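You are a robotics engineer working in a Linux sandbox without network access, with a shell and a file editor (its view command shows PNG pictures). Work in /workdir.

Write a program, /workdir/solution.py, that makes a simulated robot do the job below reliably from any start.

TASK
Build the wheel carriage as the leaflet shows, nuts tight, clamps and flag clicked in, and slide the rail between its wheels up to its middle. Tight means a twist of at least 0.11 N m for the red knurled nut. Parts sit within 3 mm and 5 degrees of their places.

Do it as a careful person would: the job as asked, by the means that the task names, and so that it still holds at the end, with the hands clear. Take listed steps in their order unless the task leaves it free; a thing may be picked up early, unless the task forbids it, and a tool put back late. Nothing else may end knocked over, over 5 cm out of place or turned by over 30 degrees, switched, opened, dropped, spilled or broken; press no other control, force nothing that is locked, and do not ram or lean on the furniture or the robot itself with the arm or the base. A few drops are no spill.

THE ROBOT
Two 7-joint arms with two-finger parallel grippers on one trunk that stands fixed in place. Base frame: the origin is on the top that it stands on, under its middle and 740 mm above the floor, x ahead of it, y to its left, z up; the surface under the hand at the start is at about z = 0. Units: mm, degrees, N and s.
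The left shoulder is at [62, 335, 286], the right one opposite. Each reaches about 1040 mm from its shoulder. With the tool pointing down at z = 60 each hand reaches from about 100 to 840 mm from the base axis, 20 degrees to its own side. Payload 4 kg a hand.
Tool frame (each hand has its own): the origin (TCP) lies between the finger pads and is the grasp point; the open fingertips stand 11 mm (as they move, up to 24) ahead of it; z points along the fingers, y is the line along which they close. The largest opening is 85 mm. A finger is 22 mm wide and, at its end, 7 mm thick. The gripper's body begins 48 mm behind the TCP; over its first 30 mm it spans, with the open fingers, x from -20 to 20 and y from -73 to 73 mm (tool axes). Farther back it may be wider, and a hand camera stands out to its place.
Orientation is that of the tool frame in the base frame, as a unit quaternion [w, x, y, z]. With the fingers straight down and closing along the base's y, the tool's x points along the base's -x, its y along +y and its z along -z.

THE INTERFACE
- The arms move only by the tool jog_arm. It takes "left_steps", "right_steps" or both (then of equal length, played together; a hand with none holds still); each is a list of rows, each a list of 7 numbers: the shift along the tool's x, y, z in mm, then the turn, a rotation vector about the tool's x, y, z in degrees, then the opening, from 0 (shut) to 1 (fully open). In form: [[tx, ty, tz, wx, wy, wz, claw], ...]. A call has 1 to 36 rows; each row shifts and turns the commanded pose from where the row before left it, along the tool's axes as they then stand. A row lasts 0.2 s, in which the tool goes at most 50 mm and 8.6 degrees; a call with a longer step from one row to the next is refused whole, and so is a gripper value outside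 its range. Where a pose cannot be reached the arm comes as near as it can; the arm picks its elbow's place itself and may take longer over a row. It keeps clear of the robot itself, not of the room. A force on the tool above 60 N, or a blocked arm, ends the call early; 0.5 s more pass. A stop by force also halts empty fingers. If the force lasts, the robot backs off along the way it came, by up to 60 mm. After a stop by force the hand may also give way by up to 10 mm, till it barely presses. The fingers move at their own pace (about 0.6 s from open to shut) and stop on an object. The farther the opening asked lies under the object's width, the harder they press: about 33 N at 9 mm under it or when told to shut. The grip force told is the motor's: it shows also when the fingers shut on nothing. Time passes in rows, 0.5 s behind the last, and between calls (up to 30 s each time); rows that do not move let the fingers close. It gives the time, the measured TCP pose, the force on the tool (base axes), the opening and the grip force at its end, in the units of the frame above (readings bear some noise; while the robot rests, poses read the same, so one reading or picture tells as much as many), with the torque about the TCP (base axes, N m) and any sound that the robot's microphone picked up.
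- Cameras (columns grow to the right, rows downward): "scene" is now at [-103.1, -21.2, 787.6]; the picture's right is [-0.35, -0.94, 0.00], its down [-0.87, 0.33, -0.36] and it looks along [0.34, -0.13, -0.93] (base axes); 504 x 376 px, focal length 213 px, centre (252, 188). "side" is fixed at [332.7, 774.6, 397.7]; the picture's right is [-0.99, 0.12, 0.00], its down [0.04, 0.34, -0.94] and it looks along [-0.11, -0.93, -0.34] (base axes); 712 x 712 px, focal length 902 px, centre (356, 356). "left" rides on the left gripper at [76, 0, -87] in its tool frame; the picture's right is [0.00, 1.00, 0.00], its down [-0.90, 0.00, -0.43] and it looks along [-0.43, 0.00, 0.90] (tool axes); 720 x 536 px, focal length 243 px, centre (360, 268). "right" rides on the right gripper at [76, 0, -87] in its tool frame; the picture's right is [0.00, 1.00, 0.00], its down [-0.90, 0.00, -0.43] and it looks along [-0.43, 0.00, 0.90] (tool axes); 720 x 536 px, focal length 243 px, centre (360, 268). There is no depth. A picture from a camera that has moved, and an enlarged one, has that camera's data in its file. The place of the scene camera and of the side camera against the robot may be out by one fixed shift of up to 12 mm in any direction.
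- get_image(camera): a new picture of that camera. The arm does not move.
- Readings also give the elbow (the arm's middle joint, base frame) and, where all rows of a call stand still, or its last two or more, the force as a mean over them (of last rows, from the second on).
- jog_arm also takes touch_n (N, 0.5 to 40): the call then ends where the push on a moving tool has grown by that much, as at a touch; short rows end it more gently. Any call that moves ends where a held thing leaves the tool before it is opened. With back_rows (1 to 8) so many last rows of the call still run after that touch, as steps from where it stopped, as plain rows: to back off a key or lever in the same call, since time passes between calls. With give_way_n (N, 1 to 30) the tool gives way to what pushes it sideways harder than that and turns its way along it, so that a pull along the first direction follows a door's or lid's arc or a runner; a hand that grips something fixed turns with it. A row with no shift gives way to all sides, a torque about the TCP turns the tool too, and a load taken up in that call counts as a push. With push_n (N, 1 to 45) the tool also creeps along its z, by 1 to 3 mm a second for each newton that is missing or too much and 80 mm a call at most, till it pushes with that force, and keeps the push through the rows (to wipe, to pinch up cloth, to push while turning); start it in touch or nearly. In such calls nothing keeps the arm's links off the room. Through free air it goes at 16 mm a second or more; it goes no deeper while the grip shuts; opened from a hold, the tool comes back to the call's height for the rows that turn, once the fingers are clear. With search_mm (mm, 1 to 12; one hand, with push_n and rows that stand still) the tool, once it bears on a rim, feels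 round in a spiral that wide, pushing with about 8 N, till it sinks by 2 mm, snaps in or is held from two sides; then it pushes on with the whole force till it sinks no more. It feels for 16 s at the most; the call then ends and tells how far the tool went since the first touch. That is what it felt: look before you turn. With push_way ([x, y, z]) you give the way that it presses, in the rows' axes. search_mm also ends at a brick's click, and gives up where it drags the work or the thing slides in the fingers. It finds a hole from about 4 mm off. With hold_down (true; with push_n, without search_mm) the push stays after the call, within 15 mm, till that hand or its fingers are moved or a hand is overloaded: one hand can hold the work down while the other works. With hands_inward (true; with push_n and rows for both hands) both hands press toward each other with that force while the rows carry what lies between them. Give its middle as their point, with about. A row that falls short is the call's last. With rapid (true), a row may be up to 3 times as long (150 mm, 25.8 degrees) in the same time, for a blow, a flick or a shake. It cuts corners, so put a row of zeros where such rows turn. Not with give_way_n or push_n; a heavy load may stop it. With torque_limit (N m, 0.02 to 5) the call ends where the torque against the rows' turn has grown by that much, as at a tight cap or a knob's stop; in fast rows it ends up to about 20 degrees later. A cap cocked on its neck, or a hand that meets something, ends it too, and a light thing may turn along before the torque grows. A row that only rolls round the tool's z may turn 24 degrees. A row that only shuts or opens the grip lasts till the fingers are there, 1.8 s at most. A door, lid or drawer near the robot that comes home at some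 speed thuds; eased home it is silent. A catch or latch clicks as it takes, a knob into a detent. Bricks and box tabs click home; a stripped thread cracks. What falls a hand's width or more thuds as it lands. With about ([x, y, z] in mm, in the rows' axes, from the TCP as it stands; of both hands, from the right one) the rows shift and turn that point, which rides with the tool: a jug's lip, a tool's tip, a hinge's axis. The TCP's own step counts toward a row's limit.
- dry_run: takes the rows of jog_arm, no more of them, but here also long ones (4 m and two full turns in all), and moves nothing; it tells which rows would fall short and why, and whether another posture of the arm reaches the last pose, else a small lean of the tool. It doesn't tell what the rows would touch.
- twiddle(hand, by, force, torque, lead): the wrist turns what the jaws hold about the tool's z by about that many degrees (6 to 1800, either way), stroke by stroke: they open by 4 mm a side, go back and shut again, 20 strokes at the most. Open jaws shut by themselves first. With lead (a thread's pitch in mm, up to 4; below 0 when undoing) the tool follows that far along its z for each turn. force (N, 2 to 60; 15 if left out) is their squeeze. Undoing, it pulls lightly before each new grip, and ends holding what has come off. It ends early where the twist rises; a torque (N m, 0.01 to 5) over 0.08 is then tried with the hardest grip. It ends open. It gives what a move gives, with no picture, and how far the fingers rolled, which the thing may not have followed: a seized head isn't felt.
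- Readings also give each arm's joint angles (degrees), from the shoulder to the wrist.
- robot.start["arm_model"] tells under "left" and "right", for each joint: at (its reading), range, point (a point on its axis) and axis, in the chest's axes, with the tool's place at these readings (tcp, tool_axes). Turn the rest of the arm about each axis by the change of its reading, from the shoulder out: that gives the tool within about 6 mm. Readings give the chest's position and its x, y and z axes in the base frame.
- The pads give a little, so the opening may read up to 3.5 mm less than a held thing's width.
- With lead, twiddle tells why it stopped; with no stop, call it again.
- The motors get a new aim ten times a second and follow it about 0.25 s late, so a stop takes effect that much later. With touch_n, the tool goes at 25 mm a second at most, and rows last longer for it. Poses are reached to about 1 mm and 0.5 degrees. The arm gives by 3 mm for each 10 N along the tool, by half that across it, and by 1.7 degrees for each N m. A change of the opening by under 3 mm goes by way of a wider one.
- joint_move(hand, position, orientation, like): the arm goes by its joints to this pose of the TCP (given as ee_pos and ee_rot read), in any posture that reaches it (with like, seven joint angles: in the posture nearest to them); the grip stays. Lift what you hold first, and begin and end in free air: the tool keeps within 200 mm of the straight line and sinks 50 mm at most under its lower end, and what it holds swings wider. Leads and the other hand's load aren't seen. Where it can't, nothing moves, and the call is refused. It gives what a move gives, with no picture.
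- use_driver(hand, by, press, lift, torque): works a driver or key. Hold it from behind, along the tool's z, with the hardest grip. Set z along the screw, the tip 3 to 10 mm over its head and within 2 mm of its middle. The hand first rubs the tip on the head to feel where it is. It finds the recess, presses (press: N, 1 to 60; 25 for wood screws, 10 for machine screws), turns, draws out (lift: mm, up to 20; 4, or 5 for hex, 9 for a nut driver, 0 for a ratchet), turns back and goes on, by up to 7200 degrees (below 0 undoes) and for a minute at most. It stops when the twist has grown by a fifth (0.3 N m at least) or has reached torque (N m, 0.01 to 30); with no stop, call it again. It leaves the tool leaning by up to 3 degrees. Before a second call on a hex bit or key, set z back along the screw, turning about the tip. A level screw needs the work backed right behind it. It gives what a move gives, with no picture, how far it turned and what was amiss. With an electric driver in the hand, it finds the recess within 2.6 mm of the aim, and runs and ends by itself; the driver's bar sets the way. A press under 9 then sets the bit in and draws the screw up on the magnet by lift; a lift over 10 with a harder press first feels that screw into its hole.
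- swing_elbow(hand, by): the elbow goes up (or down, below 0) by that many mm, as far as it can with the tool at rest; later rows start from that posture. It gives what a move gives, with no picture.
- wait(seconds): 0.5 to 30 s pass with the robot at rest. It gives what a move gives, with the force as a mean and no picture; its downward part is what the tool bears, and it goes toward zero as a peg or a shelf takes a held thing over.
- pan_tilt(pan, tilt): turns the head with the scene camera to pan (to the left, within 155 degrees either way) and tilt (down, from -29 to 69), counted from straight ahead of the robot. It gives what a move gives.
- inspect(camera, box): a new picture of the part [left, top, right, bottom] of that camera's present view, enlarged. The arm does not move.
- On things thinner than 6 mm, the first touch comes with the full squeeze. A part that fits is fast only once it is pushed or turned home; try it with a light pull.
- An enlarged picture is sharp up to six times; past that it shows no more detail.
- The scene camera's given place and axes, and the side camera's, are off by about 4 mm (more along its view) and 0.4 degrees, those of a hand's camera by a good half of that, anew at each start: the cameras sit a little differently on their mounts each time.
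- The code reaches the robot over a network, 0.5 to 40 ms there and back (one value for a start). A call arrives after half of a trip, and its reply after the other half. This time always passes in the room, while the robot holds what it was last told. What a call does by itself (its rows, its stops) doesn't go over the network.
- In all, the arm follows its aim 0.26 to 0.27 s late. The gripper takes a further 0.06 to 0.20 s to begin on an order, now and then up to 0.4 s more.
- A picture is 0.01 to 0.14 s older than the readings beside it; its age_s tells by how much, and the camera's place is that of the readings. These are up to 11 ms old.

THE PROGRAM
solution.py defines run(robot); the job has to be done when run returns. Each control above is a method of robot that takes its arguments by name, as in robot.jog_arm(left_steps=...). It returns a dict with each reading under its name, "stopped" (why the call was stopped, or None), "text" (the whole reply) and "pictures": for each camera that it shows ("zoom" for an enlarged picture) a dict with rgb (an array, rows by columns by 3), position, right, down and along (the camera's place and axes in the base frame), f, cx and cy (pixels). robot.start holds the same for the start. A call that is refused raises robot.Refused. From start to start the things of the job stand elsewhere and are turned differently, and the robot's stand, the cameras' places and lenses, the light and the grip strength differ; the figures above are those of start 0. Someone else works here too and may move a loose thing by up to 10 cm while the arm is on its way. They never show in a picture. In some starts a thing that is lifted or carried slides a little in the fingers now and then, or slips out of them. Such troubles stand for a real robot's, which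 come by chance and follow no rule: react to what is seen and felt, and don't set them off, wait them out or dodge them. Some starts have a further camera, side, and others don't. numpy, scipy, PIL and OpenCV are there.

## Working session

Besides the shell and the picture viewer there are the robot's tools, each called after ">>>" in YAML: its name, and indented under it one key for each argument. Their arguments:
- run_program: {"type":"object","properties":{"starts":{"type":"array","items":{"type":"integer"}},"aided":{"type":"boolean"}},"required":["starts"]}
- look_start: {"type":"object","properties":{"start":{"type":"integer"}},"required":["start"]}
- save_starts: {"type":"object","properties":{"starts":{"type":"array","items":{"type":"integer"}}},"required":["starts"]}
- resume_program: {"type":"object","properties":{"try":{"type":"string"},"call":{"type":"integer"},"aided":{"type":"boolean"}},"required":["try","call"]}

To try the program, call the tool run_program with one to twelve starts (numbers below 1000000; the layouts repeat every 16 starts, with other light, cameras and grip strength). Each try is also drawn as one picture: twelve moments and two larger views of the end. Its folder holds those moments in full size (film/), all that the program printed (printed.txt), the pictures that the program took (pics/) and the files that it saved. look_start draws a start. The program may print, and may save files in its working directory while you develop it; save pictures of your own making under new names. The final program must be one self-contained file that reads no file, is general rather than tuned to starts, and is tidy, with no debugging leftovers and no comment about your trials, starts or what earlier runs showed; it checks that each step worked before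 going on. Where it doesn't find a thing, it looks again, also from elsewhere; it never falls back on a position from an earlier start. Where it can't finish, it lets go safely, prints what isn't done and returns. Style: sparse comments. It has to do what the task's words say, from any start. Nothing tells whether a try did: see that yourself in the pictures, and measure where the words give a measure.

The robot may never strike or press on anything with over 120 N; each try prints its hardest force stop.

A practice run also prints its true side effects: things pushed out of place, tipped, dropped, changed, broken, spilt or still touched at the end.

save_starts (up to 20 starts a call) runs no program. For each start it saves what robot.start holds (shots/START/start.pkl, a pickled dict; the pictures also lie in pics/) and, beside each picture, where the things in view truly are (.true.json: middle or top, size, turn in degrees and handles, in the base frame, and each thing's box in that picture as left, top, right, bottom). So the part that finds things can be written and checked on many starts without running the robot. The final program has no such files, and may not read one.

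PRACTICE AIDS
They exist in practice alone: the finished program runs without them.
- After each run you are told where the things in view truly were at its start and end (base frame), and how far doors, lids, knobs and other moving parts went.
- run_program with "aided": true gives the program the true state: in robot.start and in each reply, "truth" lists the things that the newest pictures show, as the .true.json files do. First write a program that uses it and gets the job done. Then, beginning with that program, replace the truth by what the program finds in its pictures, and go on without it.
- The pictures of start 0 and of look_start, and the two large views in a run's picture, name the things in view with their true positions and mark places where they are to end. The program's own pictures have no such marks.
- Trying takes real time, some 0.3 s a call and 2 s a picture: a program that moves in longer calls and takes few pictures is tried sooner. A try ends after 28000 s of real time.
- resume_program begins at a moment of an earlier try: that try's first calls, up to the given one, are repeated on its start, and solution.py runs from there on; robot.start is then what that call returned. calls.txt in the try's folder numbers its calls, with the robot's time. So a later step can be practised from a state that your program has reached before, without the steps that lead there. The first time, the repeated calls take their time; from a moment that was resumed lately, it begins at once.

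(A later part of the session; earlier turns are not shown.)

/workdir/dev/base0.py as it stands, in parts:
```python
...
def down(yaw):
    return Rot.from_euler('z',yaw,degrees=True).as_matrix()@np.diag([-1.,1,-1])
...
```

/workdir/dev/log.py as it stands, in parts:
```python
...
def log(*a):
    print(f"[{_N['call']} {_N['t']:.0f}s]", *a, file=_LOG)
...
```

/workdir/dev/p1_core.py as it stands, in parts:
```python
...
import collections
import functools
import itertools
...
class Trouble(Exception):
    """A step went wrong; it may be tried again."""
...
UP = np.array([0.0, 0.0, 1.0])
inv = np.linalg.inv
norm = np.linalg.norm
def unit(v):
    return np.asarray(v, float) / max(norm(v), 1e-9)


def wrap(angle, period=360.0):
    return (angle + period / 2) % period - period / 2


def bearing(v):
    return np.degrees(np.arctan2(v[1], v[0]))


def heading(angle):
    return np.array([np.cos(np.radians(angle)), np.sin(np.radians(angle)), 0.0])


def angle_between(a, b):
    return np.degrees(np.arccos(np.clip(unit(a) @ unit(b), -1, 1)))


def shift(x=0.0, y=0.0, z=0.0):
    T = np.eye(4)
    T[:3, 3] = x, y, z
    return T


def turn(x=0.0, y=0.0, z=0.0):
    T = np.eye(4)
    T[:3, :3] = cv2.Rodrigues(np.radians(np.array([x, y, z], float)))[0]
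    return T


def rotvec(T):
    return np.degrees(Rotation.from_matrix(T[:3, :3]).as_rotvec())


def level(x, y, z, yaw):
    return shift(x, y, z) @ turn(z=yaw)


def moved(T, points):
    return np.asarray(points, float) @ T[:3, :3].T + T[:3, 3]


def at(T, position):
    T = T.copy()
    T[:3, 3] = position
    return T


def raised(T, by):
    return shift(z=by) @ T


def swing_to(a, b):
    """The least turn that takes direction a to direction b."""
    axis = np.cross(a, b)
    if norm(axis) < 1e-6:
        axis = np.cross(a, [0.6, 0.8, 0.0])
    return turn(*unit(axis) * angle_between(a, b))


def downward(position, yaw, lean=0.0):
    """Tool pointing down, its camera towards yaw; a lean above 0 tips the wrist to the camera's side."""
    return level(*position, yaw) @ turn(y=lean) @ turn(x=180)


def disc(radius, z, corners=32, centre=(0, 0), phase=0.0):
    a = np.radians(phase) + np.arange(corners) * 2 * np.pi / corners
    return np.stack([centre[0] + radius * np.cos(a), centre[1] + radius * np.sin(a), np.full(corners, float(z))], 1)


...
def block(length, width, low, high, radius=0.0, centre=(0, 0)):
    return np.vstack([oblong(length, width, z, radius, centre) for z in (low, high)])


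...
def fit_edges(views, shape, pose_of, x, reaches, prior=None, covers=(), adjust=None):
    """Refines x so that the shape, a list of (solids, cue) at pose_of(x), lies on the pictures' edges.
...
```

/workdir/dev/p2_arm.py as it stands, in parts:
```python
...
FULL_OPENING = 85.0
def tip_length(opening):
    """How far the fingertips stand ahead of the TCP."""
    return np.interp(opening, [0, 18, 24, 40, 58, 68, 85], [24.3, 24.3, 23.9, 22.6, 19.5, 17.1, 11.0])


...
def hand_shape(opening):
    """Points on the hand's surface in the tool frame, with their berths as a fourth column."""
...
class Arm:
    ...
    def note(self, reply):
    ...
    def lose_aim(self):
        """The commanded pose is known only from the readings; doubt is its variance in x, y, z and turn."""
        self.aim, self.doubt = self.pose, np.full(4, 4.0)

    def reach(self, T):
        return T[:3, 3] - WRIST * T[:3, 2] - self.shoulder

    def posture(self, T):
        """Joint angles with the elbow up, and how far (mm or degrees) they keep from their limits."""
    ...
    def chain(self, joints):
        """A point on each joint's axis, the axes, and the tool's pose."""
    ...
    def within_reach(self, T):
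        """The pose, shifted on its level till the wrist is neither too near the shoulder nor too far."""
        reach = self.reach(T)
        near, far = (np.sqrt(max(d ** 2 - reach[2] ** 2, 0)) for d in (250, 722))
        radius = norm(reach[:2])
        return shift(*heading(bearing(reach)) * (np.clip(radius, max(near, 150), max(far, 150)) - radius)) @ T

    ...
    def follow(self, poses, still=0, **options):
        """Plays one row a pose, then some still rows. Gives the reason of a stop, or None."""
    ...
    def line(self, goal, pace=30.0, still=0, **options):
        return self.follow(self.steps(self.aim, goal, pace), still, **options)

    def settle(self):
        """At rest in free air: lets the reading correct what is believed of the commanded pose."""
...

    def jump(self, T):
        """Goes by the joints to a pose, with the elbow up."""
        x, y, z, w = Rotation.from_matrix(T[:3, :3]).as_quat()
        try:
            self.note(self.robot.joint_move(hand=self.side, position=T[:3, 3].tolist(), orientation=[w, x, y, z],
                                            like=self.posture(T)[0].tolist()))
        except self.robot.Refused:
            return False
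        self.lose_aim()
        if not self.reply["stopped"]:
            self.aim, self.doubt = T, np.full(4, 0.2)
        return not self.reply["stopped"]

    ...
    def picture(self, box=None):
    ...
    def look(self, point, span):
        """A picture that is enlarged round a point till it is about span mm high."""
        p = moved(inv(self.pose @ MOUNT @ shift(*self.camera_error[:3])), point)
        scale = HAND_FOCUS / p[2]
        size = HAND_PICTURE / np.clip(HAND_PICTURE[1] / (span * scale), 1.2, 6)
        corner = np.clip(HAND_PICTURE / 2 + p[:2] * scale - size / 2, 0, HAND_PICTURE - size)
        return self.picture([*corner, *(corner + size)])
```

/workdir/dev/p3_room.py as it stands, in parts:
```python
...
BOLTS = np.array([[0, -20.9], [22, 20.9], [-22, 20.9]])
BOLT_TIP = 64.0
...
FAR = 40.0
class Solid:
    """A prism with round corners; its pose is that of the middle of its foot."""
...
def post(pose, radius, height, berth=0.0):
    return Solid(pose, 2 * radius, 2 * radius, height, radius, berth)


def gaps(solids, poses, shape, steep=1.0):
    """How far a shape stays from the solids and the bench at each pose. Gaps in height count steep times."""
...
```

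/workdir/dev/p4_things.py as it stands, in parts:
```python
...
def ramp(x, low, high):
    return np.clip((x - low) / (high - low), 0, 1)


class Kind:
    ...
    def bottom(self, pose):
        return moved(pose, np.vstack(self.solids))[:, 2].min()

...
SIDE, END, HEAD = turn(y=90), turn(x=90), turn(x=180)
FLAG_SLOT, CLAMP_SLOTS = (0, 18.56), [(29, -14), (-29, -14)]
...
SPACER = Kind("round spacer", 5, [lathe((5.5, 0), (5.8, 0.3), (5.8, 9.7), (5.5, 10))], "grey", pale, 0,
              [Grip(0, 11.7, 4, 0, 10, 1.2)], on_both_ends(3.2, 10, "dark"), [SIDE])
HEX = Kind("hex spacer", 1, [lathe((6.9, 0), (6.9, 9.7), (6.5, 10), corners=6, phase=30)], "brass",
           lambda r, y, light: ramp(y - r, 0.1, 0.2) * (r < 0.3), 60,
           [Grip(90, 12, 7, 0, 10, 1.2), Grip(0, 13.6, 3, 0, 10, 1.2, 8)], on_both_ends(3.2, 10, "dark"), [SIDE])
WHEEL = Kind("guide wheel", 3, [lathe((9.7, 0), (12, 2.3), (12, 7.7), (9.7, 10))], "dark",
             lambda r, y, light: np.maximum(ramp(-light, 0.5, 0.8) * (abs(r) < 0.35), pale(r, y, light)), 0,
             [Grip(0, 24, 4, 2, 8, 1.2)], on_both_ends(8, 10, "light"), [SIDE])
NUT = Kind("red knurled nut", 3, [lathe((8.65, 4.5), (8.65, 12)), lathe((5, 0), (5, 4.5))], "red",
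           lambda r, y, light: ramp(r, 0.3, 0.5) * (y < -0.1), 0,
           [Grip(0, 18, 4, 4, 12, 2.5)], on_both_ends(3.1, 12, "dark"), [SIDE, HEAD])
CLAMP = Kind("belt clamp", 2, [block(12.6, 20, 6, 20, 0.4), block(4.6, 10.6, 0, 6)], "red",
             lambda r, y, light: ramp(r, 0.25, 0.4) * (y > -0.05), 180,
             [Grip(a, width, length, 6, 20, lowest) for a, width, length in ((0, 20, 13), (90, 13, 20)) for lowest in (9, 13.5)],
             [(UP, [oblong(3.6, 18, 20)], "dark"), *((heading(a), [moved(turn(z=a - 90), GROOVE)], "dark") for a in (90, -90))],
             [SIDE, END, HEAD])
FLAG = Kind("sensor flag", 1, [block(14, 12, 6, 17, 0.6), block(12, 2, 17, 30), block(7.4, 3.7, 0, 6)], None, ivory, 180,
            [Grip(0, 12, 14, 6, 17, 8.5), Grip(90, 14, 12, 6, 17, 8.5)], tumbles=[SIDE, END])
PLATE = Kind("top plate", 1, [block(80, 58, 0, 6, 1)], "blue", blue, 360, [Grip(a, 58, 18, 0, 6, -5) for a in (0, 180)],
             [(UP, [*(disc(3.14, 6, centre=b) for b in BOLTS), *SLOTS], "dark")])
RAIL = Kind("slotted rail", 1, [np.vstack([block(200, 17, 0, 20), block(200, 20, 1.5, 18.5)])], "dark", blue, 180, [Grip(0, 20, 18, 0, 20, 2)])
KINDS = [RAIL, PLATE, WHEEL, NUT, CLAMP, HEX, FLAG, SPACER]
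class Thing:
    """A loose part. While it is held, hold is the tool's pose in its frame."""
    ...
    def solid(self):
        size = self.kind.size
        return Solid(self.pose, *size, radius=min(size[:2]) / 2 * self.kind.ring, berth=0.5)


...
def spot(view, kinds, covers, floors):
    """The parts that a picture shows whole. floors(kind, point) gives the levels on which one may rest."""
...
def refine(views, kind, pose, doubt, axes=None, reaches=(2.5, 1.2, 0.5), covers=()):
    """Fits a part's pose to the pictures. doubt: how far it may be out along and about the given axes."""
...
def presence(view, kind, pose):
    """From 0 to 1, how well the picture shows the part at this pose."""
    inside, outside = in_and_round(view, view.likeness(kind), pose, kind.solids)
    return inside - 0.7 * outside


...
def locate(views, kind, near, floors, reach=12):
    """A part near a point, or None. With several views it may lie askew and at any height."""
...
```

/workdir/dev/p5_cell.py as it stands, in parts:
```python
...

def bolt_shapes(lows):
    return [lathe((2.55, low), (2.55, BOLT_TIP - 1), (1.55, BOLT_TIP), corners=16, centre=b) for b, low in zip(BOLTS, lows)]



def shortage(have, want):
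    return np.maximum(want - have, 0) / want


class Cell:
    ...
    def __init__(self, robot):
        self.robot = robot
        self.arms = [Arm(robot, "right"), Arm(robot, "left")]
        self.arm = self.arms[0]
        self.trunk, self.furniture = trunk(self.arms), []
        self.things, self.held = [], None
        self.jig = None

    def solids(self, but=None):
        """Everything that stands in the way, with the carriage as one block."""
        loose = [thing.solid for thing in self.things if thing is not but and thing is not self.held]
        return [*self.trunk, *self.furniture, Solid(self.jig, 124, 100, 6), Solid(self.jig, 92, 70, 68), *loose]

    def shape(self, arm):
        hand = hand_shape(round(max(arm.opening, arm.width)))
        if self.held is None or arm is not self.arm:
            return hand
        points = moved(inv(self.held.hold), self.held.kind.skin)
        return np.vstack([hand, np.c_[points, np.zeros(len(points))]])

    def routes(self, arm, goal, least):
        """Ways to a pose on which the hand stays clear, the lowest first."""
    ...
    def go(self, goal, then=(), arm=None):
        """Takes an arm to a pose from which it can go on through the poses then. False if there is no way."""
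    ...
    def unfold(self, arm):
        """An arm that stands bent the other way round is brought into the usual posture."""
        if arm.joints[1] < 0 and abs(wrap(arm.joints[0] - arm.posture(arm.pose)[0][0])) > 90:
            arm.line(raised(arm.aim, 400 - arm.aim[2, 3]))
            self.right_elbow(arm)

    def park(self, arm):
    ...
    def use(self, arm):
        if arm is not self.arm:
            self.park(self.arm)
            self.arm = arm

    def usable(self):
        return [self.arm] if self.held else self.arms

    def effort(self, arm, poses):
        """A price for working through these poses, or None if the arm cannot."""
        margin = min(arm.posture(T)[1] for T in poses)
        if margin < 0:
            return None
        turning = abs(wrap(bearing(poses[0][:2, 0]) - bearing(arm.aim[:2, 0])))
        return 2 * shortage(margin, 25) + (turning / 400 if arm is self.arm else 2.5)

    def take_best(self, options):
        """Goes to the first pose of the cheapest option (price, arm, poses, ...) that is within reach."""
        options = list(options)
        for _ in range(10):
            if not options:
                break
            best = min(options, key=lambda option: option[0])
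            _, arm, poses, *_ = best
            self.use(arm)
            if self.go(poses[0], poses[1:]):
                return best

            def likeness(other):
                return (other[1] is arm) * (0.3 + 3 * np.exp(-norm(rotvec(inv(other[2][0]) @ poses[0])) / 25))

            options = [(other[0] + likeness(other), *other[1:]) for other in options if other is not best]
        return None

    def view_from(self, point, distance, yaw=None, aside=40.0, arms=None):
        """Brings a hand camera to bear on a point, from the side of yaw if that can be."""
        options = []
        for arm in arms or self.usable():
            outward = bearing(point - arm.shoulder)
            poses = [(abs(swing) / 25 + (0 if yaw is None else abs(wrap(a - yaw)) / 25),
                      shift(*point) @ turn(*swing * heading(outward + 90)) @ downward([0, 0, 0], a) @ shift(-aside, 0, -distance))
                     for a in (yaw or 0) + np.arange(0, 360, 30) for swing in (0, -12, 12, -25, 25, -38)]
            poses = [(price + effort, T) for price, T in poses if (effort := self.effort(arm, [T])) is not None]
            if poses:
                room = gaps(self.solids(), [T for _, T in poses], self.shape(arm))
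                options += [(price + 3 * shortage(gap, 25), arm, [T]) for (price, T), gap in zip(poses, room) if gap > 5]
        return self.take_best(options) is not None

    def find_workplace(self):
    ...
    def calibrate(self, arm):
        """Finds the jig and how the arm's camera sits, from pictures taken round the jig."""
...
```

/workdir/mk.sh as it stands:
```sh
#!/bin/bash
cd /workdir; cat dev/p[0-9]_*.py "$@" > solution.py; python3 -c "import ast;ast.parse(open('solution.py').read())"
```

```bash
cd /workdir; sed -i 's/block(200, 20, 1.5, 18.5)\])\], "dark", blue/block(200, 20, 1.5, 18.5)])], "blue", blue/' dev/p4_things.py
python - <<'E'
s=open('dev/p5_cell.py').read()
def rep(a,b):
    global s
    assert s.count(a)==1,(a,s.count(a)); s=s.replace(a,b)
rep("for b, low in zip(BOLTS, lows)]\n\n\n\n","for b, low in zip(BOLTS, lows)]\n\n\n")
rep('''        self.things, self.held = [], None
        self.jig = None

    def solids(self, but=None):
        """Everything that stands in the way, with the carriage as one block."""
        loose = [thing.solid for thing in self.things if thing is not but and thing is not self.held]
        return [*self.trunk, *self.furniture, Solid(self.jig, 124, 100, 6), Solid(self.jig, 92, 70, 68), *loose]
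''','''        self.things, self.held = [], None
        self.wanted = {kind: kind.count for kind in KINDS}
        self.jig, self.fixtures, self.carriage_height = None, [], 68

    def known(self, kind):
        """The loose parts of a kind: the likeliest of those seen."""
        return sorted((thing for thing in self.things if thing.kind is kind), key=lambda thing: -thing.score)[:self.wanted[kind]]

    def surroundings(self, but=None):
        loose = [thing.solid for kind in KINDS for thing in self.known(kind) if thing is not but and thing is not self.held]
        return [*self.trunk, *self.furniture, *self.fixtures, Solid(self.jig, 124, 100, 5.5), *loose]

    def solids(self, but=None):
        """Everything that stands in the way, with the carriage as one block."""
        return [*self.surroundings(but), Solid(self.jig, 92, 70, self.carriage_height)]
''')
rep('''        return [self.arm] if self.held else self.arms

    def effort(self, arm, poses):
        """A price for working through these poses, or None if the arm cannot."""
        margin = min(arm.posture(T)[1] for T in poses)
        if margin < 0:
            return None
        turning = abs(wrap(bearing(poses[0][:2, 0]) - bearing(arm.aim[:2, 0])))
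        return 2 * shortage(margin, 25) + (turning / 400 if arm is self.arm else 2.5)
''','''        return [self.arm] if self.held else [arm for arm in self.arms if arm.carriage is not None]

    def effort(self, arm, poses, change=2.5):
        """A price for working through these poses, or None if the arm cannot."""
        margin = min(arm.posture(T)[1] for T in poses)
        if margin < 0:
            return None
        turning = abs(wrap(bearing(poses[0][:2, 0]) - bearing(arm.aim[:2, 0])))
        return 2 * shortage(margin, 25) + (turning / 400 if arm is self.arm else change)
''')
rep('''    def take_best(self, options):
        """Goes to the first pose of the cheapest option (price, arm, poses, ...) that is within reach."""
        options = list(options)
        for _ in range(10):
            if not options:
                break
            best = min(options, key=lambda option: option[0])
            _, arm, poses, *_ = best
            self.use(arm)
            if self.go(poses[0], poses[1:]):
                return best

            def likeness(other):
                return (other[1] is arm) * (0.3 + 3 * np.exp(-norm(rotvec(inv(other[2][0]) @ poses[0])) / 25))

            options = [(other[0] + likeness(other), *other[1:]) for other in options if other is not best]
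        return None
''','''    def take_best(self, options):
        """Goes to the first pose of the cheapest option that is within reach."""
        for _ in range(10):
            if not options:
                break
            best = min(options, key=lambda option: option.price)
            self.use(best.arm)
            best.arm.opening = best.opening or best.arm.opening
            if self.go(best.poses[0], best.poses[1:]):
                return best

            def likeness(other):
                return (other.arm is best.arm) * (0.3 + 3 * np.exp(-norm(rotvec(inv(other.poses[0]) @ best.poses[0])) / 25))

            options = [other._replace(price=other.price + likeness(other)) for other in options if other is not best]
        return None
''')
rep("options += [(price + 3 * shortage(gap, 25), arm, [T])","options += [Option(price + 3 * shortage(gap, 25), arm, [T])")
rep("def bolt_shapes(lows):",'Option = collections.namedtuple("Option", "price arm poses opening part hold grip", defaults=[None] * 4)\n\n\ndef bolt_shapes(lows):')
open('dev/p5_cell.py','w').write(s)
E
cat > dev/p6_handling.py <<'E'


# ---------------------------------------------------------------- finding and holding parts

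PAD = 11.0
MOST_LEAN = 60.0
Place = collections.namedtuple("Place", "paths solids floor")
Place.__doc__ = """Where a part is to go: its poses on each way there, what stands near, and the lowest level for the fingertips."""


class Slipped(Trouble):
    """The part has left the fingers."""


def pads_on_face(grip, angle, floors):
    """Lays the pads on a part's faces, turned by an angle about the closing line, with their tips above the floors.

    A floor is the row (normal, -level) in the part's frame. Gives the tool's pose in that frame and a price.
    """
    T = downward([0, 0, 0], grip.direction, angle)
    x, y, z = T[:3, :3].T
    middle = (grip.low + grip.high) / 2 * UP
    face = np.array([a * grip.length * heading(grip.direction) + b * (grip.high - grip.low) * UP
                     for a, b in itertools.product(np.linspace(-0.5, 0.5, 9), repeat=2)])
    aside = np.arange(-9, 9.1)
    depth = np.full(len(aside), (face @ z).max() + 2)
    for *normal, offset in floors:
        height = (middle + aside[:, None] * x) @ normal + offset - PAD * abs(x @ normal) - (grip.width / 2 + 8) * abs(y @ normal)
        depth = np.minimum(depth, height / -(z @ normal))
    covered = (ramp(PAD - abs(face @ x - aside[:, None]), 0, 2) * ramp(depth[:, None] - face @ z, 0, 2)).mean(1)
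    k = np.argmax(covered - 0.02 * abs(aside))
    tips = middle + aside[k] * x + depth[k] * z
    return at(T, tips - tip_length(grip.width) * z), grip.price + 2 * (1 - covered[k]) + 40 * max(0.3 - covered[k], 0)


def floor_in(pose, height):
    """A level of the room in a part's frame."""
    return pose[2] - [0, 0, 0, height]


class Handler(Cell):
    """Finds loose parts, picks them up and puts them down."""

    tray = None

    def floors(self, kind, point):
        """The levels on which a part near a point may rest."""
        if kind is PLATE:
            return [15, 0]
        if self.tray is None:
            return [5.5, 0] if kind in (CLAMP, FLAG) else [0]
        return [5.5] if self.tray.gap(np.r_[point[:2], 2]) < 0 else [0]

    def scan(self, point, yaw=None):
        """Notes the parts that lie round a point."""
        if not self.view_from(point, 230, yaw):
            return
        covers = [solid.corners for solid in (*self.trunk, *self.furniture[:1], Solid(self.jig, 84, 62, 64))]
        kinds = [kind for kind in KINDS if self.wanted[kind]]
        found = spot(self.arm.look(point, 340), kinds, covers, self.floors)
        if self.wanted[RAIL] and not any(thing.kind is RAIL for thing in found + self.things):
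            found += spot(self.arm.picture(), [RAIL], covers, self.floors)
        for thing in found:
            rivals = [other for other in self.things
                      if norm((thing.middle - other.middle)[:2]) < (40 if thing.kind is other.kind and thing.kind.large else 11)]
            if norm((thing.middle - self.jig[:3, 3])[:2]) < 480 and all(thing.score > other.score for other in rivals):
                self.things = [other for other in self.things if other not in rivals] + [thing]

    def lookouts(self, wider=False):
        """Points round the jig from above which the bench is seen."""
        cells = [(-230, -110), (-230, 110), (0, 110), (230, 110), (230, -110), (0, -110)]
        if wider:
            cells = [(-115, 0), (115, 0), (350, 0), (350, -220), (115, -220), (-115, -220), (-350, -220), (-350, 0), (-300, 200), (300, 200)]
        return [moved(self.jig, [u, v, 0]) for u, v in cells]

    def survey(self):
        for point in self.lookouts():
            self.scan(point)
        plate = self.find(PLATE)
        if plate.pose[2, 3] > 10:
            frame = level(*plate.pose[:2, 3], 0, bearing(plate.pose[:2, 0]))
            self.tray = Solid(frame @ shift(36), 160, 70, 5.5)
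            self.fixtures = [self.tray, Solid(frame, 60, 40, 15),
                             *(Solid(frame @ shift(u, v), 10, 12, 12) for u, v in ((65, -16), (100, -16), (82, 20)))]

    def examine(self, thing):
        """Looks at a part from close by, and from a second side unless it is a ring that stands on the bench."""
        kind, near, views = thing.kind, thing.middle, []
        self.arm.opening = max(self.arm.opening, 36)
        for _ in range(2):
            yaw = bearing(self.arm.aim[:2, 0]) + 90 * np.sign(-self.arm.sign * self.arm.joints[6] or 1) if views else None
            if not self.view_from(near, 130 if kind.large else 90, yaw, 0, [self.arm] if views else None):
                break
            views.append(self.arm.look(near, max(3 * kind.radius, 80)))
            seen = locate(views, kind, near, self.floors(kind, near))
            if seen is None:
                return False
            thing.pose, thing.score, near = seen.pose, 1 + seen.score, seen.middle
            if kind.large or kind.ring and seen.tilt < 1 and seen.score > 1.15:
                break
        return bool(views)

    def find(self, kind):
        """A loose part of a kind, seen from close by. Where parts are missing, the bench is searched again."""
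        lookouts = [(point, None) for point in self.lookouts() + self.lookouts(wider=True)]
        lookouts += [(point, bearing(point) + 90) for point in self.lookouts()]
        failures = []
        for searched in range(len(lookouts) + 1):
            while len(known := self.known(kind)) == self.wanted[kind] or known and searched >= 6:
                thing = min(known, key=lambda thing: norm(thing.middle - self.jig[:3, 3]))
                near = thing.middle
                repeated = sum(norm((near - other)[:2]) < 12 for other in failures)
                if repeated < 2 + searched // 10 and self.examine(thing):
                    return thing
                self.things.remove(thing)
                failures.append(near)
                if not repeated and len(failures) < 4:
                    self.scan(near * [1, 1, 0])
            if lookouts:
                k = np.argmin([norm(point - self.arm.aim[:3, 3]) for point, _ in lookouts[:6 - searched] or lookouts[:1]])
                self.scan(*lookouts.pop(k))
        raise Trouble(f"no {kind.name} is to be found")

    def holds(self, thing, place):
        """The ways to hold a part where it lies and at a place, as (price, poses that it may count as, hold, grip)."""
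        kind, goal, found = thing.kind, place.paths[0][-1], []
        copies = kind.copies(thing.pose)
        for poses, grip in itertools.product([copies] if thing.tilt < 0.1 else [[T] for T in copies], kind.grips):
            pose, own = poses[0], np.array([0, 0, 1, -grip.lowest])
            if abs(pose[2, :3] @ heading(grip.direction + 90)) > 0.3:
                continue
            floors = [floor_in(pose, 1.2), own if thing.tilt < 20 else floor_in(pose, kind.bottom(pose) + 1.2),
                      own if place.floor is None else floor_in(goal, place.floor)]
            for angle in np.arange(-180, 180, 11.25):
                way = downward([0, 0, 0], grip.direction, angle)[:3, 2]
                leans = np.array([angle_between(T[:3, :3] @ way, -UP) for T in (pose, goal)])
                if leans.max() < MOST_LEAN:
                    hold, price = pads_on_face(grip, angle, floors)
                    found.append((price + leans.mean() / 9 + leans[1] / 20 * (place.floor is None), poses, hold, grip))
        return sorted(found, key=lambda one: one[0])

    def ways(self, paths, hold, opening, solids, change):
        """The options of taking a hand along one of a part's paths."""
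        options, shape = [], hand_shape(round(opening))
        for path in paths:
            poses = [T @ hold for T in path]
            efforts = [(arm, effort) for arm in self.usable() if (effort := self.effort(arm, poses, change)) is not None]
            if efforts and (gap := gaps(solids, poses, shape, 5).min()) > 0:
                options += [Option(effort + 3 * shortage(gap, 5), arm, poses, part=path[-1]) for arm, effort in efforts]
        return options

    def grasps(self, thing, place):
        """The options of picking a part up so that the same hand can bring it to a place."""
        options, solids = [], self.solids(but=thing)
        for price, poses, hold, grip in self.holds(thing, place):
            if price > min((option.price + 1.5 for option in options), default=22):
                break
            picks = []
            for room, extra in ((14, 0), (8, 1)):
                paths = [[raised(T, 45), T] for T in poses]
                picks += [way._replace(price=way.price + extra, opening=grip.width + room)
                          for way in self.ways(paths, hold, grip.width + room, solids, 2.5)]
                if min((way.price for way in picks), default=9) < 1:
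                    break
            puts = self.ways(place.paths, hold, grip.width + 8, place.solids, 0.2) if picks else []
            for pick in picks:
                if onward := [put.price for put in puts if put.arm is pick.arm]:
                    options.append(pick._replace(price=price + pick.price + min(onward), hold=hold, grip=grip))
        return options

    def bench_place(self, thing, rest, drop=0.0):
        """Free spots on the bench, within easy reach, where a part can be put down."""
        spots = [self.jig @ shift(u, v) for u in range(-280, 281, 35) for v in range(-175, 176, 35)]
        room = gaps(self.solids(but=thing), spots, np.c_[disc(thing.kind.radius + 8, 3, 16), np.zeros(16)], 20)
        prices = [4 * shortage(gap, FAR) + norm(T[:3, 3] - thing.middle) / 200 + norm(T[:3, 3] - self.jig[:3, 3]) / 200
                  + 8 * shortage(min(norm((T[:3, 3] - arm.shoulder)[:2]) for arm in self.arms), 300) + 50 * (gap < 10)
                  for T, gap in zip(spots, room)]
        chosen = []
        for k in np.argsort(prices):
            if len(chosen) < 3 and all(norm(spots[k][:3, 3] - T[:3, 3]) > 100 for T in chosen):
                chosen.append(spots[k])
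        ends = [raised(T, drop) @ turn(z=yaw) @ rest for T in chosen for yaw in range(0, 360, 30)]
        return Place([[raised(T, 25), T] for T in ends], self.solids(but=thing), 1.2)

    def pick(self, thing, options):
        """Closes the fingers on a part and lifts it."""
        kind, best = thing.kind, self.take_best(options)
        if best is None:
            raise Trouble(f"the {kind.name} cannot be reached")
        arm, (above, grasp), grip = best.arm, best.poses, best.grip
        touched = arm.follow(arm.steps(above, raised(grasp, 12), 5) + arm.steps(raised(grasp, 12), grasp, 3), 2, touch_n=5)
        if touched and arm.pose[2, 3] > grasp[2, 3] + 2:
            raise Trouble(f"the fingers met something above the {kind.name}")
        view = arm.look(thing.middle, max(2.4 * kind.radius, 45))
        _, pose = refine([view], kind, best.part, [1.5, 1.5, 0, 0, 0, 3 * bool(kind.period)])
        if presence(view, kind, pose) < (0.15 if kind is FLAG else 0.35) or norm(pose[:3, 3] - best.part[:3, 3]) > 4.5:
            raise Trouble(f"the {kind.name} is not between the fingers")
        part = inv(view.tool) @ pose
        middle, closing = moved(part, kind.middle), part[:3, :3] @ heading(grip.direction + 90)
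        square = swing_to(closing, [0, np.sign(closing[1]), 0])
        self.grasped = arm.grip(0)
        if not grip.width - 4 < self.grasped < grip.width + 1.5:
            arm.grip(best.opening)
            raise Trouble(f"the fingers did not close on the {kind.name} as they should")
        thing.hold, self.held, self.span = inv(shift(middle[0], 0, middle[2]) @ square @ shift(*-middle) @ part), thing, grip.width
        arm.follow(arm.steps(arm.aim, raised(arm.aim, 12), 4) + arm.steps(raised(arm.aim, 12), above, 17))
        self.still_held()

    def still_held(self):
        thing = self.held
        if self.arm.width < self.grasped - 4:
            self.things.remove(thing)
            self.held = None
            raise Slipped(f"the {thing.kind.name} slipped out of the fingers")
        thing.pose = self.arm.pose @ inv(thing.hold)

    def check_hold(self, view):
        """Measures how the part sits in the fingers now."""
        thing, kind = self.held, self.held.kind
        pose, axes = view.tool @ inv(thing.hold), turn(z=bearing(view.tool[:2, 1]))
        share, seen = refine([view], kind, pose, [0.3, 1, 0, 0, 0, 0], axes)
        if norm(seen[:3, 3] - pose[:3, 3]) > 1 or share < 0.4:
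            fits = [refine([view], kind, raised(pose, -sunk), [0.3, 0.7, 4, 4, 0, 0], axes) for sunk in (0, 3, 6)]
            slid = max(fits, key=lambda fit: fit[0] + presence(view, kind, fit[1]))
            share, seen = slid if slid[0] > share + 0.05 else (share, seen)
        if share > 0.25:
            thing.hold = inv(seen) @ view.tool

    def carry(self, place):
        """Takes the held part to the start of one of a place's paths. Gives its pose at the end."""
        self.still_held()
        best = self.take_best(self.ways(place.paths, self.held.hold, self.span + 8, place.solids, 0))
        self.still_held()
        if best is None:
            raise Trouble(f"the {self.held.kind.name} cannot be brought to its place")
        return best.part

    def lower(self, pose, pace, force):
        """Takes the held part towards a pose till it touches. Gives the height that it then has above the pose."""
        self.arm.line(pose @ self.held.hold, pace, 1, touch_n=force)
        self.still_held()
        return self.held.pose[2, 3] - pose[2, 3]

    def let_go(self, rise):
        self.arm.grip(self.span + 8)
        self.held = None
        self.arm.line(raised(self.arm.aim, rise), 15)

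    def put_down(self, place):
        thing, pose = self.held, self.carry(place)
        self.check_hold(self.arm.look(thing.middle, max(2.4 * thing.kind.radius, 45)))
        self.lower(raised(pose, -3 * (thing.kind.bottom(pose) < 1)), 2, 3)
        self.let_go(45)
        thing.pose = raised(thing.pose, -thing.kind.bottom(thing.pose))

    def fetch(self, kind, place_for):
        """Picks up a part for a place. One that lies wrongly or out of the way is first put down elsewhere."""
        for _ in range(5):
            thing = self.find(kind)
            if kind.ring and kind is not NUT and thing.tilt > 150:
                thing.pose = thing.pose @ shift(*kind.middle) @ HEAD @ shift(*-kind.middle)
            place = place_for(thing)
            if thing.tilt < 30 and (options := self.grasps(thing, place)):
                self.pick(thing, options)
                return place
            rest = kind.rests[int(thing.tilt > 135 and not kind.large)][0]
            places = [self.bench_place(thing, rest, drop) for drop in (0, 7)[:1 + kind.ring]]
            options, place = min(((self.grasps(thing, place), place) for place in places),
                                 key=lambda one: min((option.price for option in one[0]), default=np.inf))
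            self.pick(thing, options)
            self.put_down(place)
        raise Trouble(f"the {kind.name} cannot be taken the right way up")

    def back_off(self):
        """Draws the hand clear and puts down what it holds."""
        arm = self.arm
        if self.held is None:
            arm.grip(min(max(arm.opening, arm.width + 6), FULL_OPENING))
        arm.line(arm.within_reach(raised(arm.aim, max(125 - arm.aim[2, 3], 0))), 5, 1, touch_n=15)
        if self.held is not None:
            with contextlib.suppress(Slipped):
                self.put_down(self.bench_place(self.held, self.held.kind.rests[0][0]))
E
sed -i 's/^import functools/import contextlib\nimport functools/' dev/p1_core.py
cat > dev/p7_build.py <<'E'


# ---------------------------------------------------------------- the job

DECK, RAIL_LEVEL, NUT_LEVEL = 46.0, 21.0, 52.0
OVERHEAD = 88.0
RAIL_GRIP = 64.0
POKES = [np.zeros(3)] * 2 + [radius * heading(a) for radius, first in ((1.2, 0), (2.3, 30)) for a in np.array([0, 180, 60, 240, 120, 300]) + first]


class Builder(Handler):
    """The leaflet's steps. Parts that are built in are kept with their poses in the carriage's frame."""

    def __init__(self, robot):
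        super().__init__(robot)
        self.built, self.tops = [], [16.0] * 3

    def prepare(self):
        self.find_workplace()
        for arm in self.arms:
            self.unfold(arm)
            self.park(arm)
        for arm in sorted(self.arms, key=lambda arm: -norm(arm.shoulder - self.jig[:3, 3])):
            if arm.carriage is None:
                self.calibrate(arm)
        if not self.usable():
            raise Trouble("the jig cannot be measured")
        self.use(self.arm if self.arm.carriage is not None else self.usable()[0])
        self.survey()

    def mounted(self):
        return [Thing(thing.kind, self.arm.carriage @ thing.pose) for thing in self.built]

    def carriage_solids(self, thing, bolt=None):
        """What stands in the way at the carriage, but for the bolt that the fingers straddle."""
        C = self.arm.carriage
        guides = [Solid(C @ shift(a * u, b * v), length, width, 20) for a in (1, -1) for b in (1, -1)
                  for u, v, length, width in ((43, 26, 5, 18), (36.5, 32, 12, 5))]
        bolts = [post(C @ shift(*b), 2.6, BOLT_TIP) for k, b in enumerate(BOLTS) if k != bolt]
        return [*self.surroundings(thing), Solid(C, 80, 58, 16), *guides, *bolts, *(other.solid for other in self.mounted())]

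    def measure_carriage(self, view, by_plate):
        """The carriage only rests in the jig and shifts a little, so it is measured before each part."""
        old, covers = self.arm.carriage, self.held.bodies if self.held else []
        if by_plate:
            covers += [body for thing in self.mounted() if thing.pose[2, 3] >= DECK and thing.kind is not PLATE for body in thing.bodies]
            share, deck = refine([view], PLATE, raised(old, DECK), [1, 1, 0, 0, 0, 1.5], covers=covers)
            new = raised(deck, -DECK)
        else:
            x, share = fit_edges([view], [(bolt_shapes(self.tops), "light")], lambda x: old @ level(*x[:2], 0, x[2]),
                                 np.zeros(3), (1.5, 0.8, 0.5), lambda x: 0.4 * x / [1, 1, 1.5], covers)
            new = old @ level(*x[:2], 0, x[2])
        if share > 0.35:
            for arm in self.arms:
                if arm.carriage is not None:
                    arm.carriage = arm.carriage @ inv(old) @ new

    def bring(self, kind, seat, bolt=None):
        """Fetches a part and holds it above the carriage. Gives the one of its like seats that suits the hand."""
        def place_for(thing):
            seats = kind.copies(self.arm.carriage @ seat)
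            return Place([[raised(T, OVERHEAD - seat[2, 3]), T] for T in seats], self.carriage_solids(thing, bolt), None)

        place = self.fetch(kind, place_for)
        return inv(self.arm.carriage) @ self.carry(place_for(self.held)) if place else None

    def take_aim(self, seat):
        """From above and a little behind the seat, measures the carriage and how the part is held."""
        arm, thing = self.arm, self.held
        above = raised(arm.carriage @ seat, OVERHEAD - seat[2, 3]) @ thing.hold
        back = unit(np.cross(above[:3, 1], UP)) * (50 if thing.kind.large else 0)
        arm.line(arm.within_reach(shift(*back) @ above), 12, 2)
        arm.settle()
        self.still_held()
        view = arm.look((thing.middle + moved(arm.carriage, [0, 0, 55])) / 2, 150 if thing.kind.large else 95)
        self.check_hold(view)
        thing.pose = view.tool @ inv(thing.hold)
        self.measure_carriage(view, thing.kind in (CLAMP, FLAG))

    def feel_in(self, seat, entry, entered):
        """Lowers the held part at its seat, and round it, till entered(pose at the mouth) says that it is in."""
        for k, aside in enumerate(POKES):
            if k < 2:
                self.take_aim(seat)
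            mouth = shift(*aside) @ raised(self.arm.carriage @ seat, entry - seat[2, 3])
            if self.lower(raised(mouth, 3), 4, 6) < 1.5 and entered(mouth):
                return shift(*aside) @ self.arm.carriage @ seat
            self.arm.line(at(self.arm.aim, self.arm.aim[:3, 3] + 5 * UP), 5)
        raise Trouble(f"the {self.held.kind.name} does not go in")

    def build_in(self, seat, rise):
        thing = self.held
        self.let_go(rise)
        self.things.remove(thing)
        self.wanted[thing.kind] -= 1
        self.built.append(Thing(thing.kind, seat))

    def thread(self, kind, bolt=None):
        """Puts a ring on a bolt, or the plate on all three, and lowers it till it rests."""
        seat = shift(*(BOLTS[bolt] if bolt is not None else (0, 0)), self.tops[bolt or 0])
        seat = self.bring(kind, seat, bolt)
        pose = self.feel_in(seat, BOLT_TIP, lambda mouth: self.lower(raised(mouth, -6), 1.5, 6) < 2.5)
        for aside in POKES[1:8]:
            short = self.lower(shift(*aside * 0.6) @ raised(pose, -3), 2 if kind is NUT else 4, 7) - 3
            if short < (7 if kind is NUT else 2):
                break
            self.arm.line(raised(self.arm.aim, 2))
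        else:
            raise Trouble(f"the {kind.name} sticks on its bolt")
        self.build_in(raised(seat, short * (kind is NUT)), 0 if kind is NUT else 80 - seat[2, 3])
        for k in range(3) if bolt is None else [bolt]:
            self.tops[k] += kind.size[2]

    def tighten(self, bolt):
        """Turns the nut that was put on last down to the plate."""
        nut = self.built[-1]
        grasp = downward([0, 0, 3.5 + tip_length(18)], 0)
        upright = self.arm.carriage @ at(nut.pose, [*BOLTS[bolt], nut.pose[2, 3]]) @ grasp
        if angle_between(self.arm.aim[:3, 2], -UP) < 3 and norm(self.arm.aim[:3, 3] - upright[:3, 3]) < 8:
            self.arm.line(downward(upright[:3, 3], bearing(self.arm.aim[:2, 0])), 3, 1, touch_n=6)
        else:
            self.back_off()
            paths = [[raised(T, 40), T] for T in NUT.copies(self.arm.carriage @ nut.pose)]
            best = self.take_best([way._replace(opening=27) for way in self.ways(paths, grasp, 27, self.carriage_solids(None, bolt), 2.5)])
            if best is None:
                raise Trouble("the nut cannot be reached from above")
            self.measure_carriage(self.arm.look(moved(self.arm.carriage, [0, 0, 55]), 95), True)
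            self.arm.line(downward((self.arm.carriage @ nut.pose @ grasp)[:3, 3], bearing(self.arm.aim[:2, 0])), 4, 1, touch_n=6)
        arm, tight = self.arm, False
        while not tight and arm.pose[2, 3] > NUT_LEVEL + 1.2 + tip_length(18):
            reply = arm.note(self.robot.twiddle(hand=arm.side, by=1800, lead=0.8, torque=0.17))
            tight = "torque asked for" in (reply["stopped"] or "")
            if reply["stopped"] and not tight:
                break
        arm.lose_aim()
        arm.opening = 28
        arm.line(raised(arm.aim, 40), 10)
        arm.unwind()
        view = arm.look(moved(arm.carriage, [*BOLTS[bolt], 58]), 70)
        _, seen = refine([view], NUT, arm.carriage @ at(nut.pose, [*BOLTS[bolt], NUT_LEVEL + 1]), [0.5, 0.5, 5, 0, 0, 0])
        nut.pose = at(nut.pose, [*BOLTS[bolt], max(seen[2, 3], NUT_LEVEL)])
        if not tight or seen[2, 3] > NUT_LEVEL + 2.5:
            raise Trouble("the nut is not tight on the plate")

    def click_in(self, kind, slot):
        """Pushes a part's peg into a slot of the top plate till it snaps."""
        def snapped(mouth):
            arm = self.arm
            if self.lower(raised(mouth, -6), 1, 6) > 6.5:
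                return False
            for _ in range(3):
                arm.line(raised(arm.aim, -12), 1, 2, touch_n=28 - max(arm.force[2], 0))
                self.still_held()
                if "snap" in arm.reply["text"] or self.held.pose[2, 3] < DECK + 1:
                    return True
                if arm.force[2] > 22:
                    break
            return False

        seat = self.bring(kind, shift(*slot, DECK))
        self.feel_in(seat, DECK + 6, snapped)
        self.arm.line(at(self.arm.aim, self.arm.pose[:3, 3]), 2, 1)
        self.build_in(seat, 45)
        self.carriage_height = 78

    def enter_rail(self):
        """Slides the rail's front end in between the wheels."""
        def place_for(thing):
            C = self.arm.carriage
            paths = [[C @ shift(side * u, 0, RAIL_LEVEL + up) @ turn(z=90 + 90 * side) for u, up in ((155, 30), (155, 0), (RAIL_GRIP, 0))]
                     for side in (1, -1)]
            body = np.c_[RAIL.skin, np.zeros(len(RAIL.skin))]
            paths = [path for path in paths if gaps(self.surroundings(thing), path, body).min() > 2]
            if not paths:
                raise Trouble("there is no room for the rail")
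            return Place(paths, self.carriage_solids(thing), None)

        self.fetch(RAIL, place_for)
        arm, rail = self.arm, self.held
        seat = inv(arm.carriage) @ self.carry(place_for(rail))
        self.check_hold(arm.picture())
        for aside in ((0, 0), (0, 1.5), (0, -1.5), (1.2, 0), (-1.2, 0), (0, 3), (0, -3), (0, 4.5)):
            end = arm.carriage @ seat @ shift(0, *aside)
            start = end @ shift(RAIL_GRIP - 145)
            self.lower(start, 4, 6)
            self.lower(end, 3, 7)
            if norm(rail.pose[:3, 3] - end[:3, 3]) < 5:
                self.build_in(inv(arm.carriage) @ rail.pose, 0)
                return
            arm.line(start @ rail.hold, 6)
        raise Trouble("the rail does not go in between the wheels")

    def centre_rail(self):
        """Takes the rail further back and pushes it on, till the picture shows its middle between the wheels."""
        arm, rail = self.arm, self.built[-1]
        side = -np.sign(rail.pose[0, 0])
        turned = at(inv(arm.carriage) @ arm.aim, [0, 0, 0])
        tips = tip_length(20) * turned[:3, 2] - (4 + PAD * abs(turned[2, 0])) * UP

        def grasp(u):
            return arm.carriage @ at(turned, [u, 0, RAIL_LEVEL] - tips)

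        arm.opening = 32
        for _ in range(4):
            u = side * RAIL_GRIP + max(side * rail.pose[0, 3], 0) * side
            arm.line(raised(arm.aim, max(grasp(u)[2, 3] + 40 - arm.aim[2, 3], 0)), 15)
            arm.line(raised(grasp(u), 40), 25, 2)
            view = arm.picture()
            if abs(rail.pose[0, 3]) < 20:
                self.measure_carriage(view, True)
            pose = arm.carriage @ at(rail.pose, [rail.pose[0, 3], 0, RAIL_LEVEL])
            _, seen = refine([view], RAIL, pose, [5, 1, 0, 0, 0, 1], arm.carriage, (6, 3, 1.5, 0.7), [moved(arm.carriage, block(84, 62, 46, 66))])
            rail.pose = inv(arm.carriage) @ seen
            off = rail.pose[0, 3]
            if abs(off) < 1.3:
                return
            u = side * RAIL_GRIP + max(side * off, 0) * side
            arm.line(grasp(u), 5, 1, touch_n=6)
            if not 16 < arm.grip(0) < 22:
                arm.grip(32)
                raise Trouble("the fingers did not close on the rail as they should")
            start = arm.pose
            arm.line(grasp(u - off), 4, 2, touch_n=12)
            rail.pose = shift((inv(arm.carriage) @ arm.pose - inv(arm.carriage) @ start)[0, 3]) @ rail.pose
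            arm.grip(32)
        raise Trouble("the rail does not stay at its middle")

    def steps(self):
        bolts = ["the lone bolt", "the first bolt of the pair", "the second bolt of the pair"]
        steps = [("find the jig and the parts", self.prepare)]
        for kinds in ([HEX, SPACER, SPACER], [WHEEL] * 3, [SPACER] * 3):
            steps += [(f"put a {kind.name} on {bolts[k]}", self.thread, kind, k) for k, kind in enumerate(kinds)]
        steps.append(("put the top plate on", self.thread, PLATE))
        for k in range(3):
            steps += [(f"put a nut on {bolts[k]}", self.thread, NUT, k), (f"tighten the nut on {bolts[k]}", self.tighten, k)]
        steps.append(("click the sensor flag in", self.click_in, FLAG, FLAG_SLOT))
        steps += [("click a belt clamp in", self.click_in, CLAMP, slot) for slot in CLAMP_SLOTS]
        return steps + [("slide the rail in", self.enter_rail), ("bring the rail to its middle", self.centre_rail)]

    def attempt(self, step, *arguments):
        """Tries a step till it has worked. Gives the last trouble if it does not."""
        last = None
        for _ in range(6):
            try:
                if last and self.jig is not None:
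                    self.back_off()
                step(*arguments)
                return None
            except (Trouble, self.robot.Refused) as trouble:
                last = trouble
        return last

    def withdraw(self):
        if self.jig is not None:
            self.attempt(self.back_off)
            self.attempt(self.park, self.arm)


def run(robot):
    builder = Builder(robot)
    steps = builder.steps()
    for k, (_, step, *arguments) in enumerate(steps):
        if trouble := builder.attempt(step, *arguments):
            print(f"Stopped: {trouble}. Not done:", "; ".join(name for name, *_ in steps[k:]) + ".")
            break
    builder.withdraw()
E
python - <<'E'
s=open('/workdir/dev/p2_arm.py').read()
s=s.replace('''    def jump(self, T):''','''    def unwind(self):
        """Rolls the hand back from near the end of its last joint."""
        _, axes, T = self.chain(self.joints)
        roll = (np.clip(self.joints[6], -120, 120) - self.joints[6]) * np.sign(axes[6] @ T[:3, 2])
        self.line(self.aim @ turn(z=roll), still=2)
        self.settle()

    def jump(self, T):''')
open('/workdir/dev/p2_arm.py','w').write(s)
E
```

```text
(no output)
```

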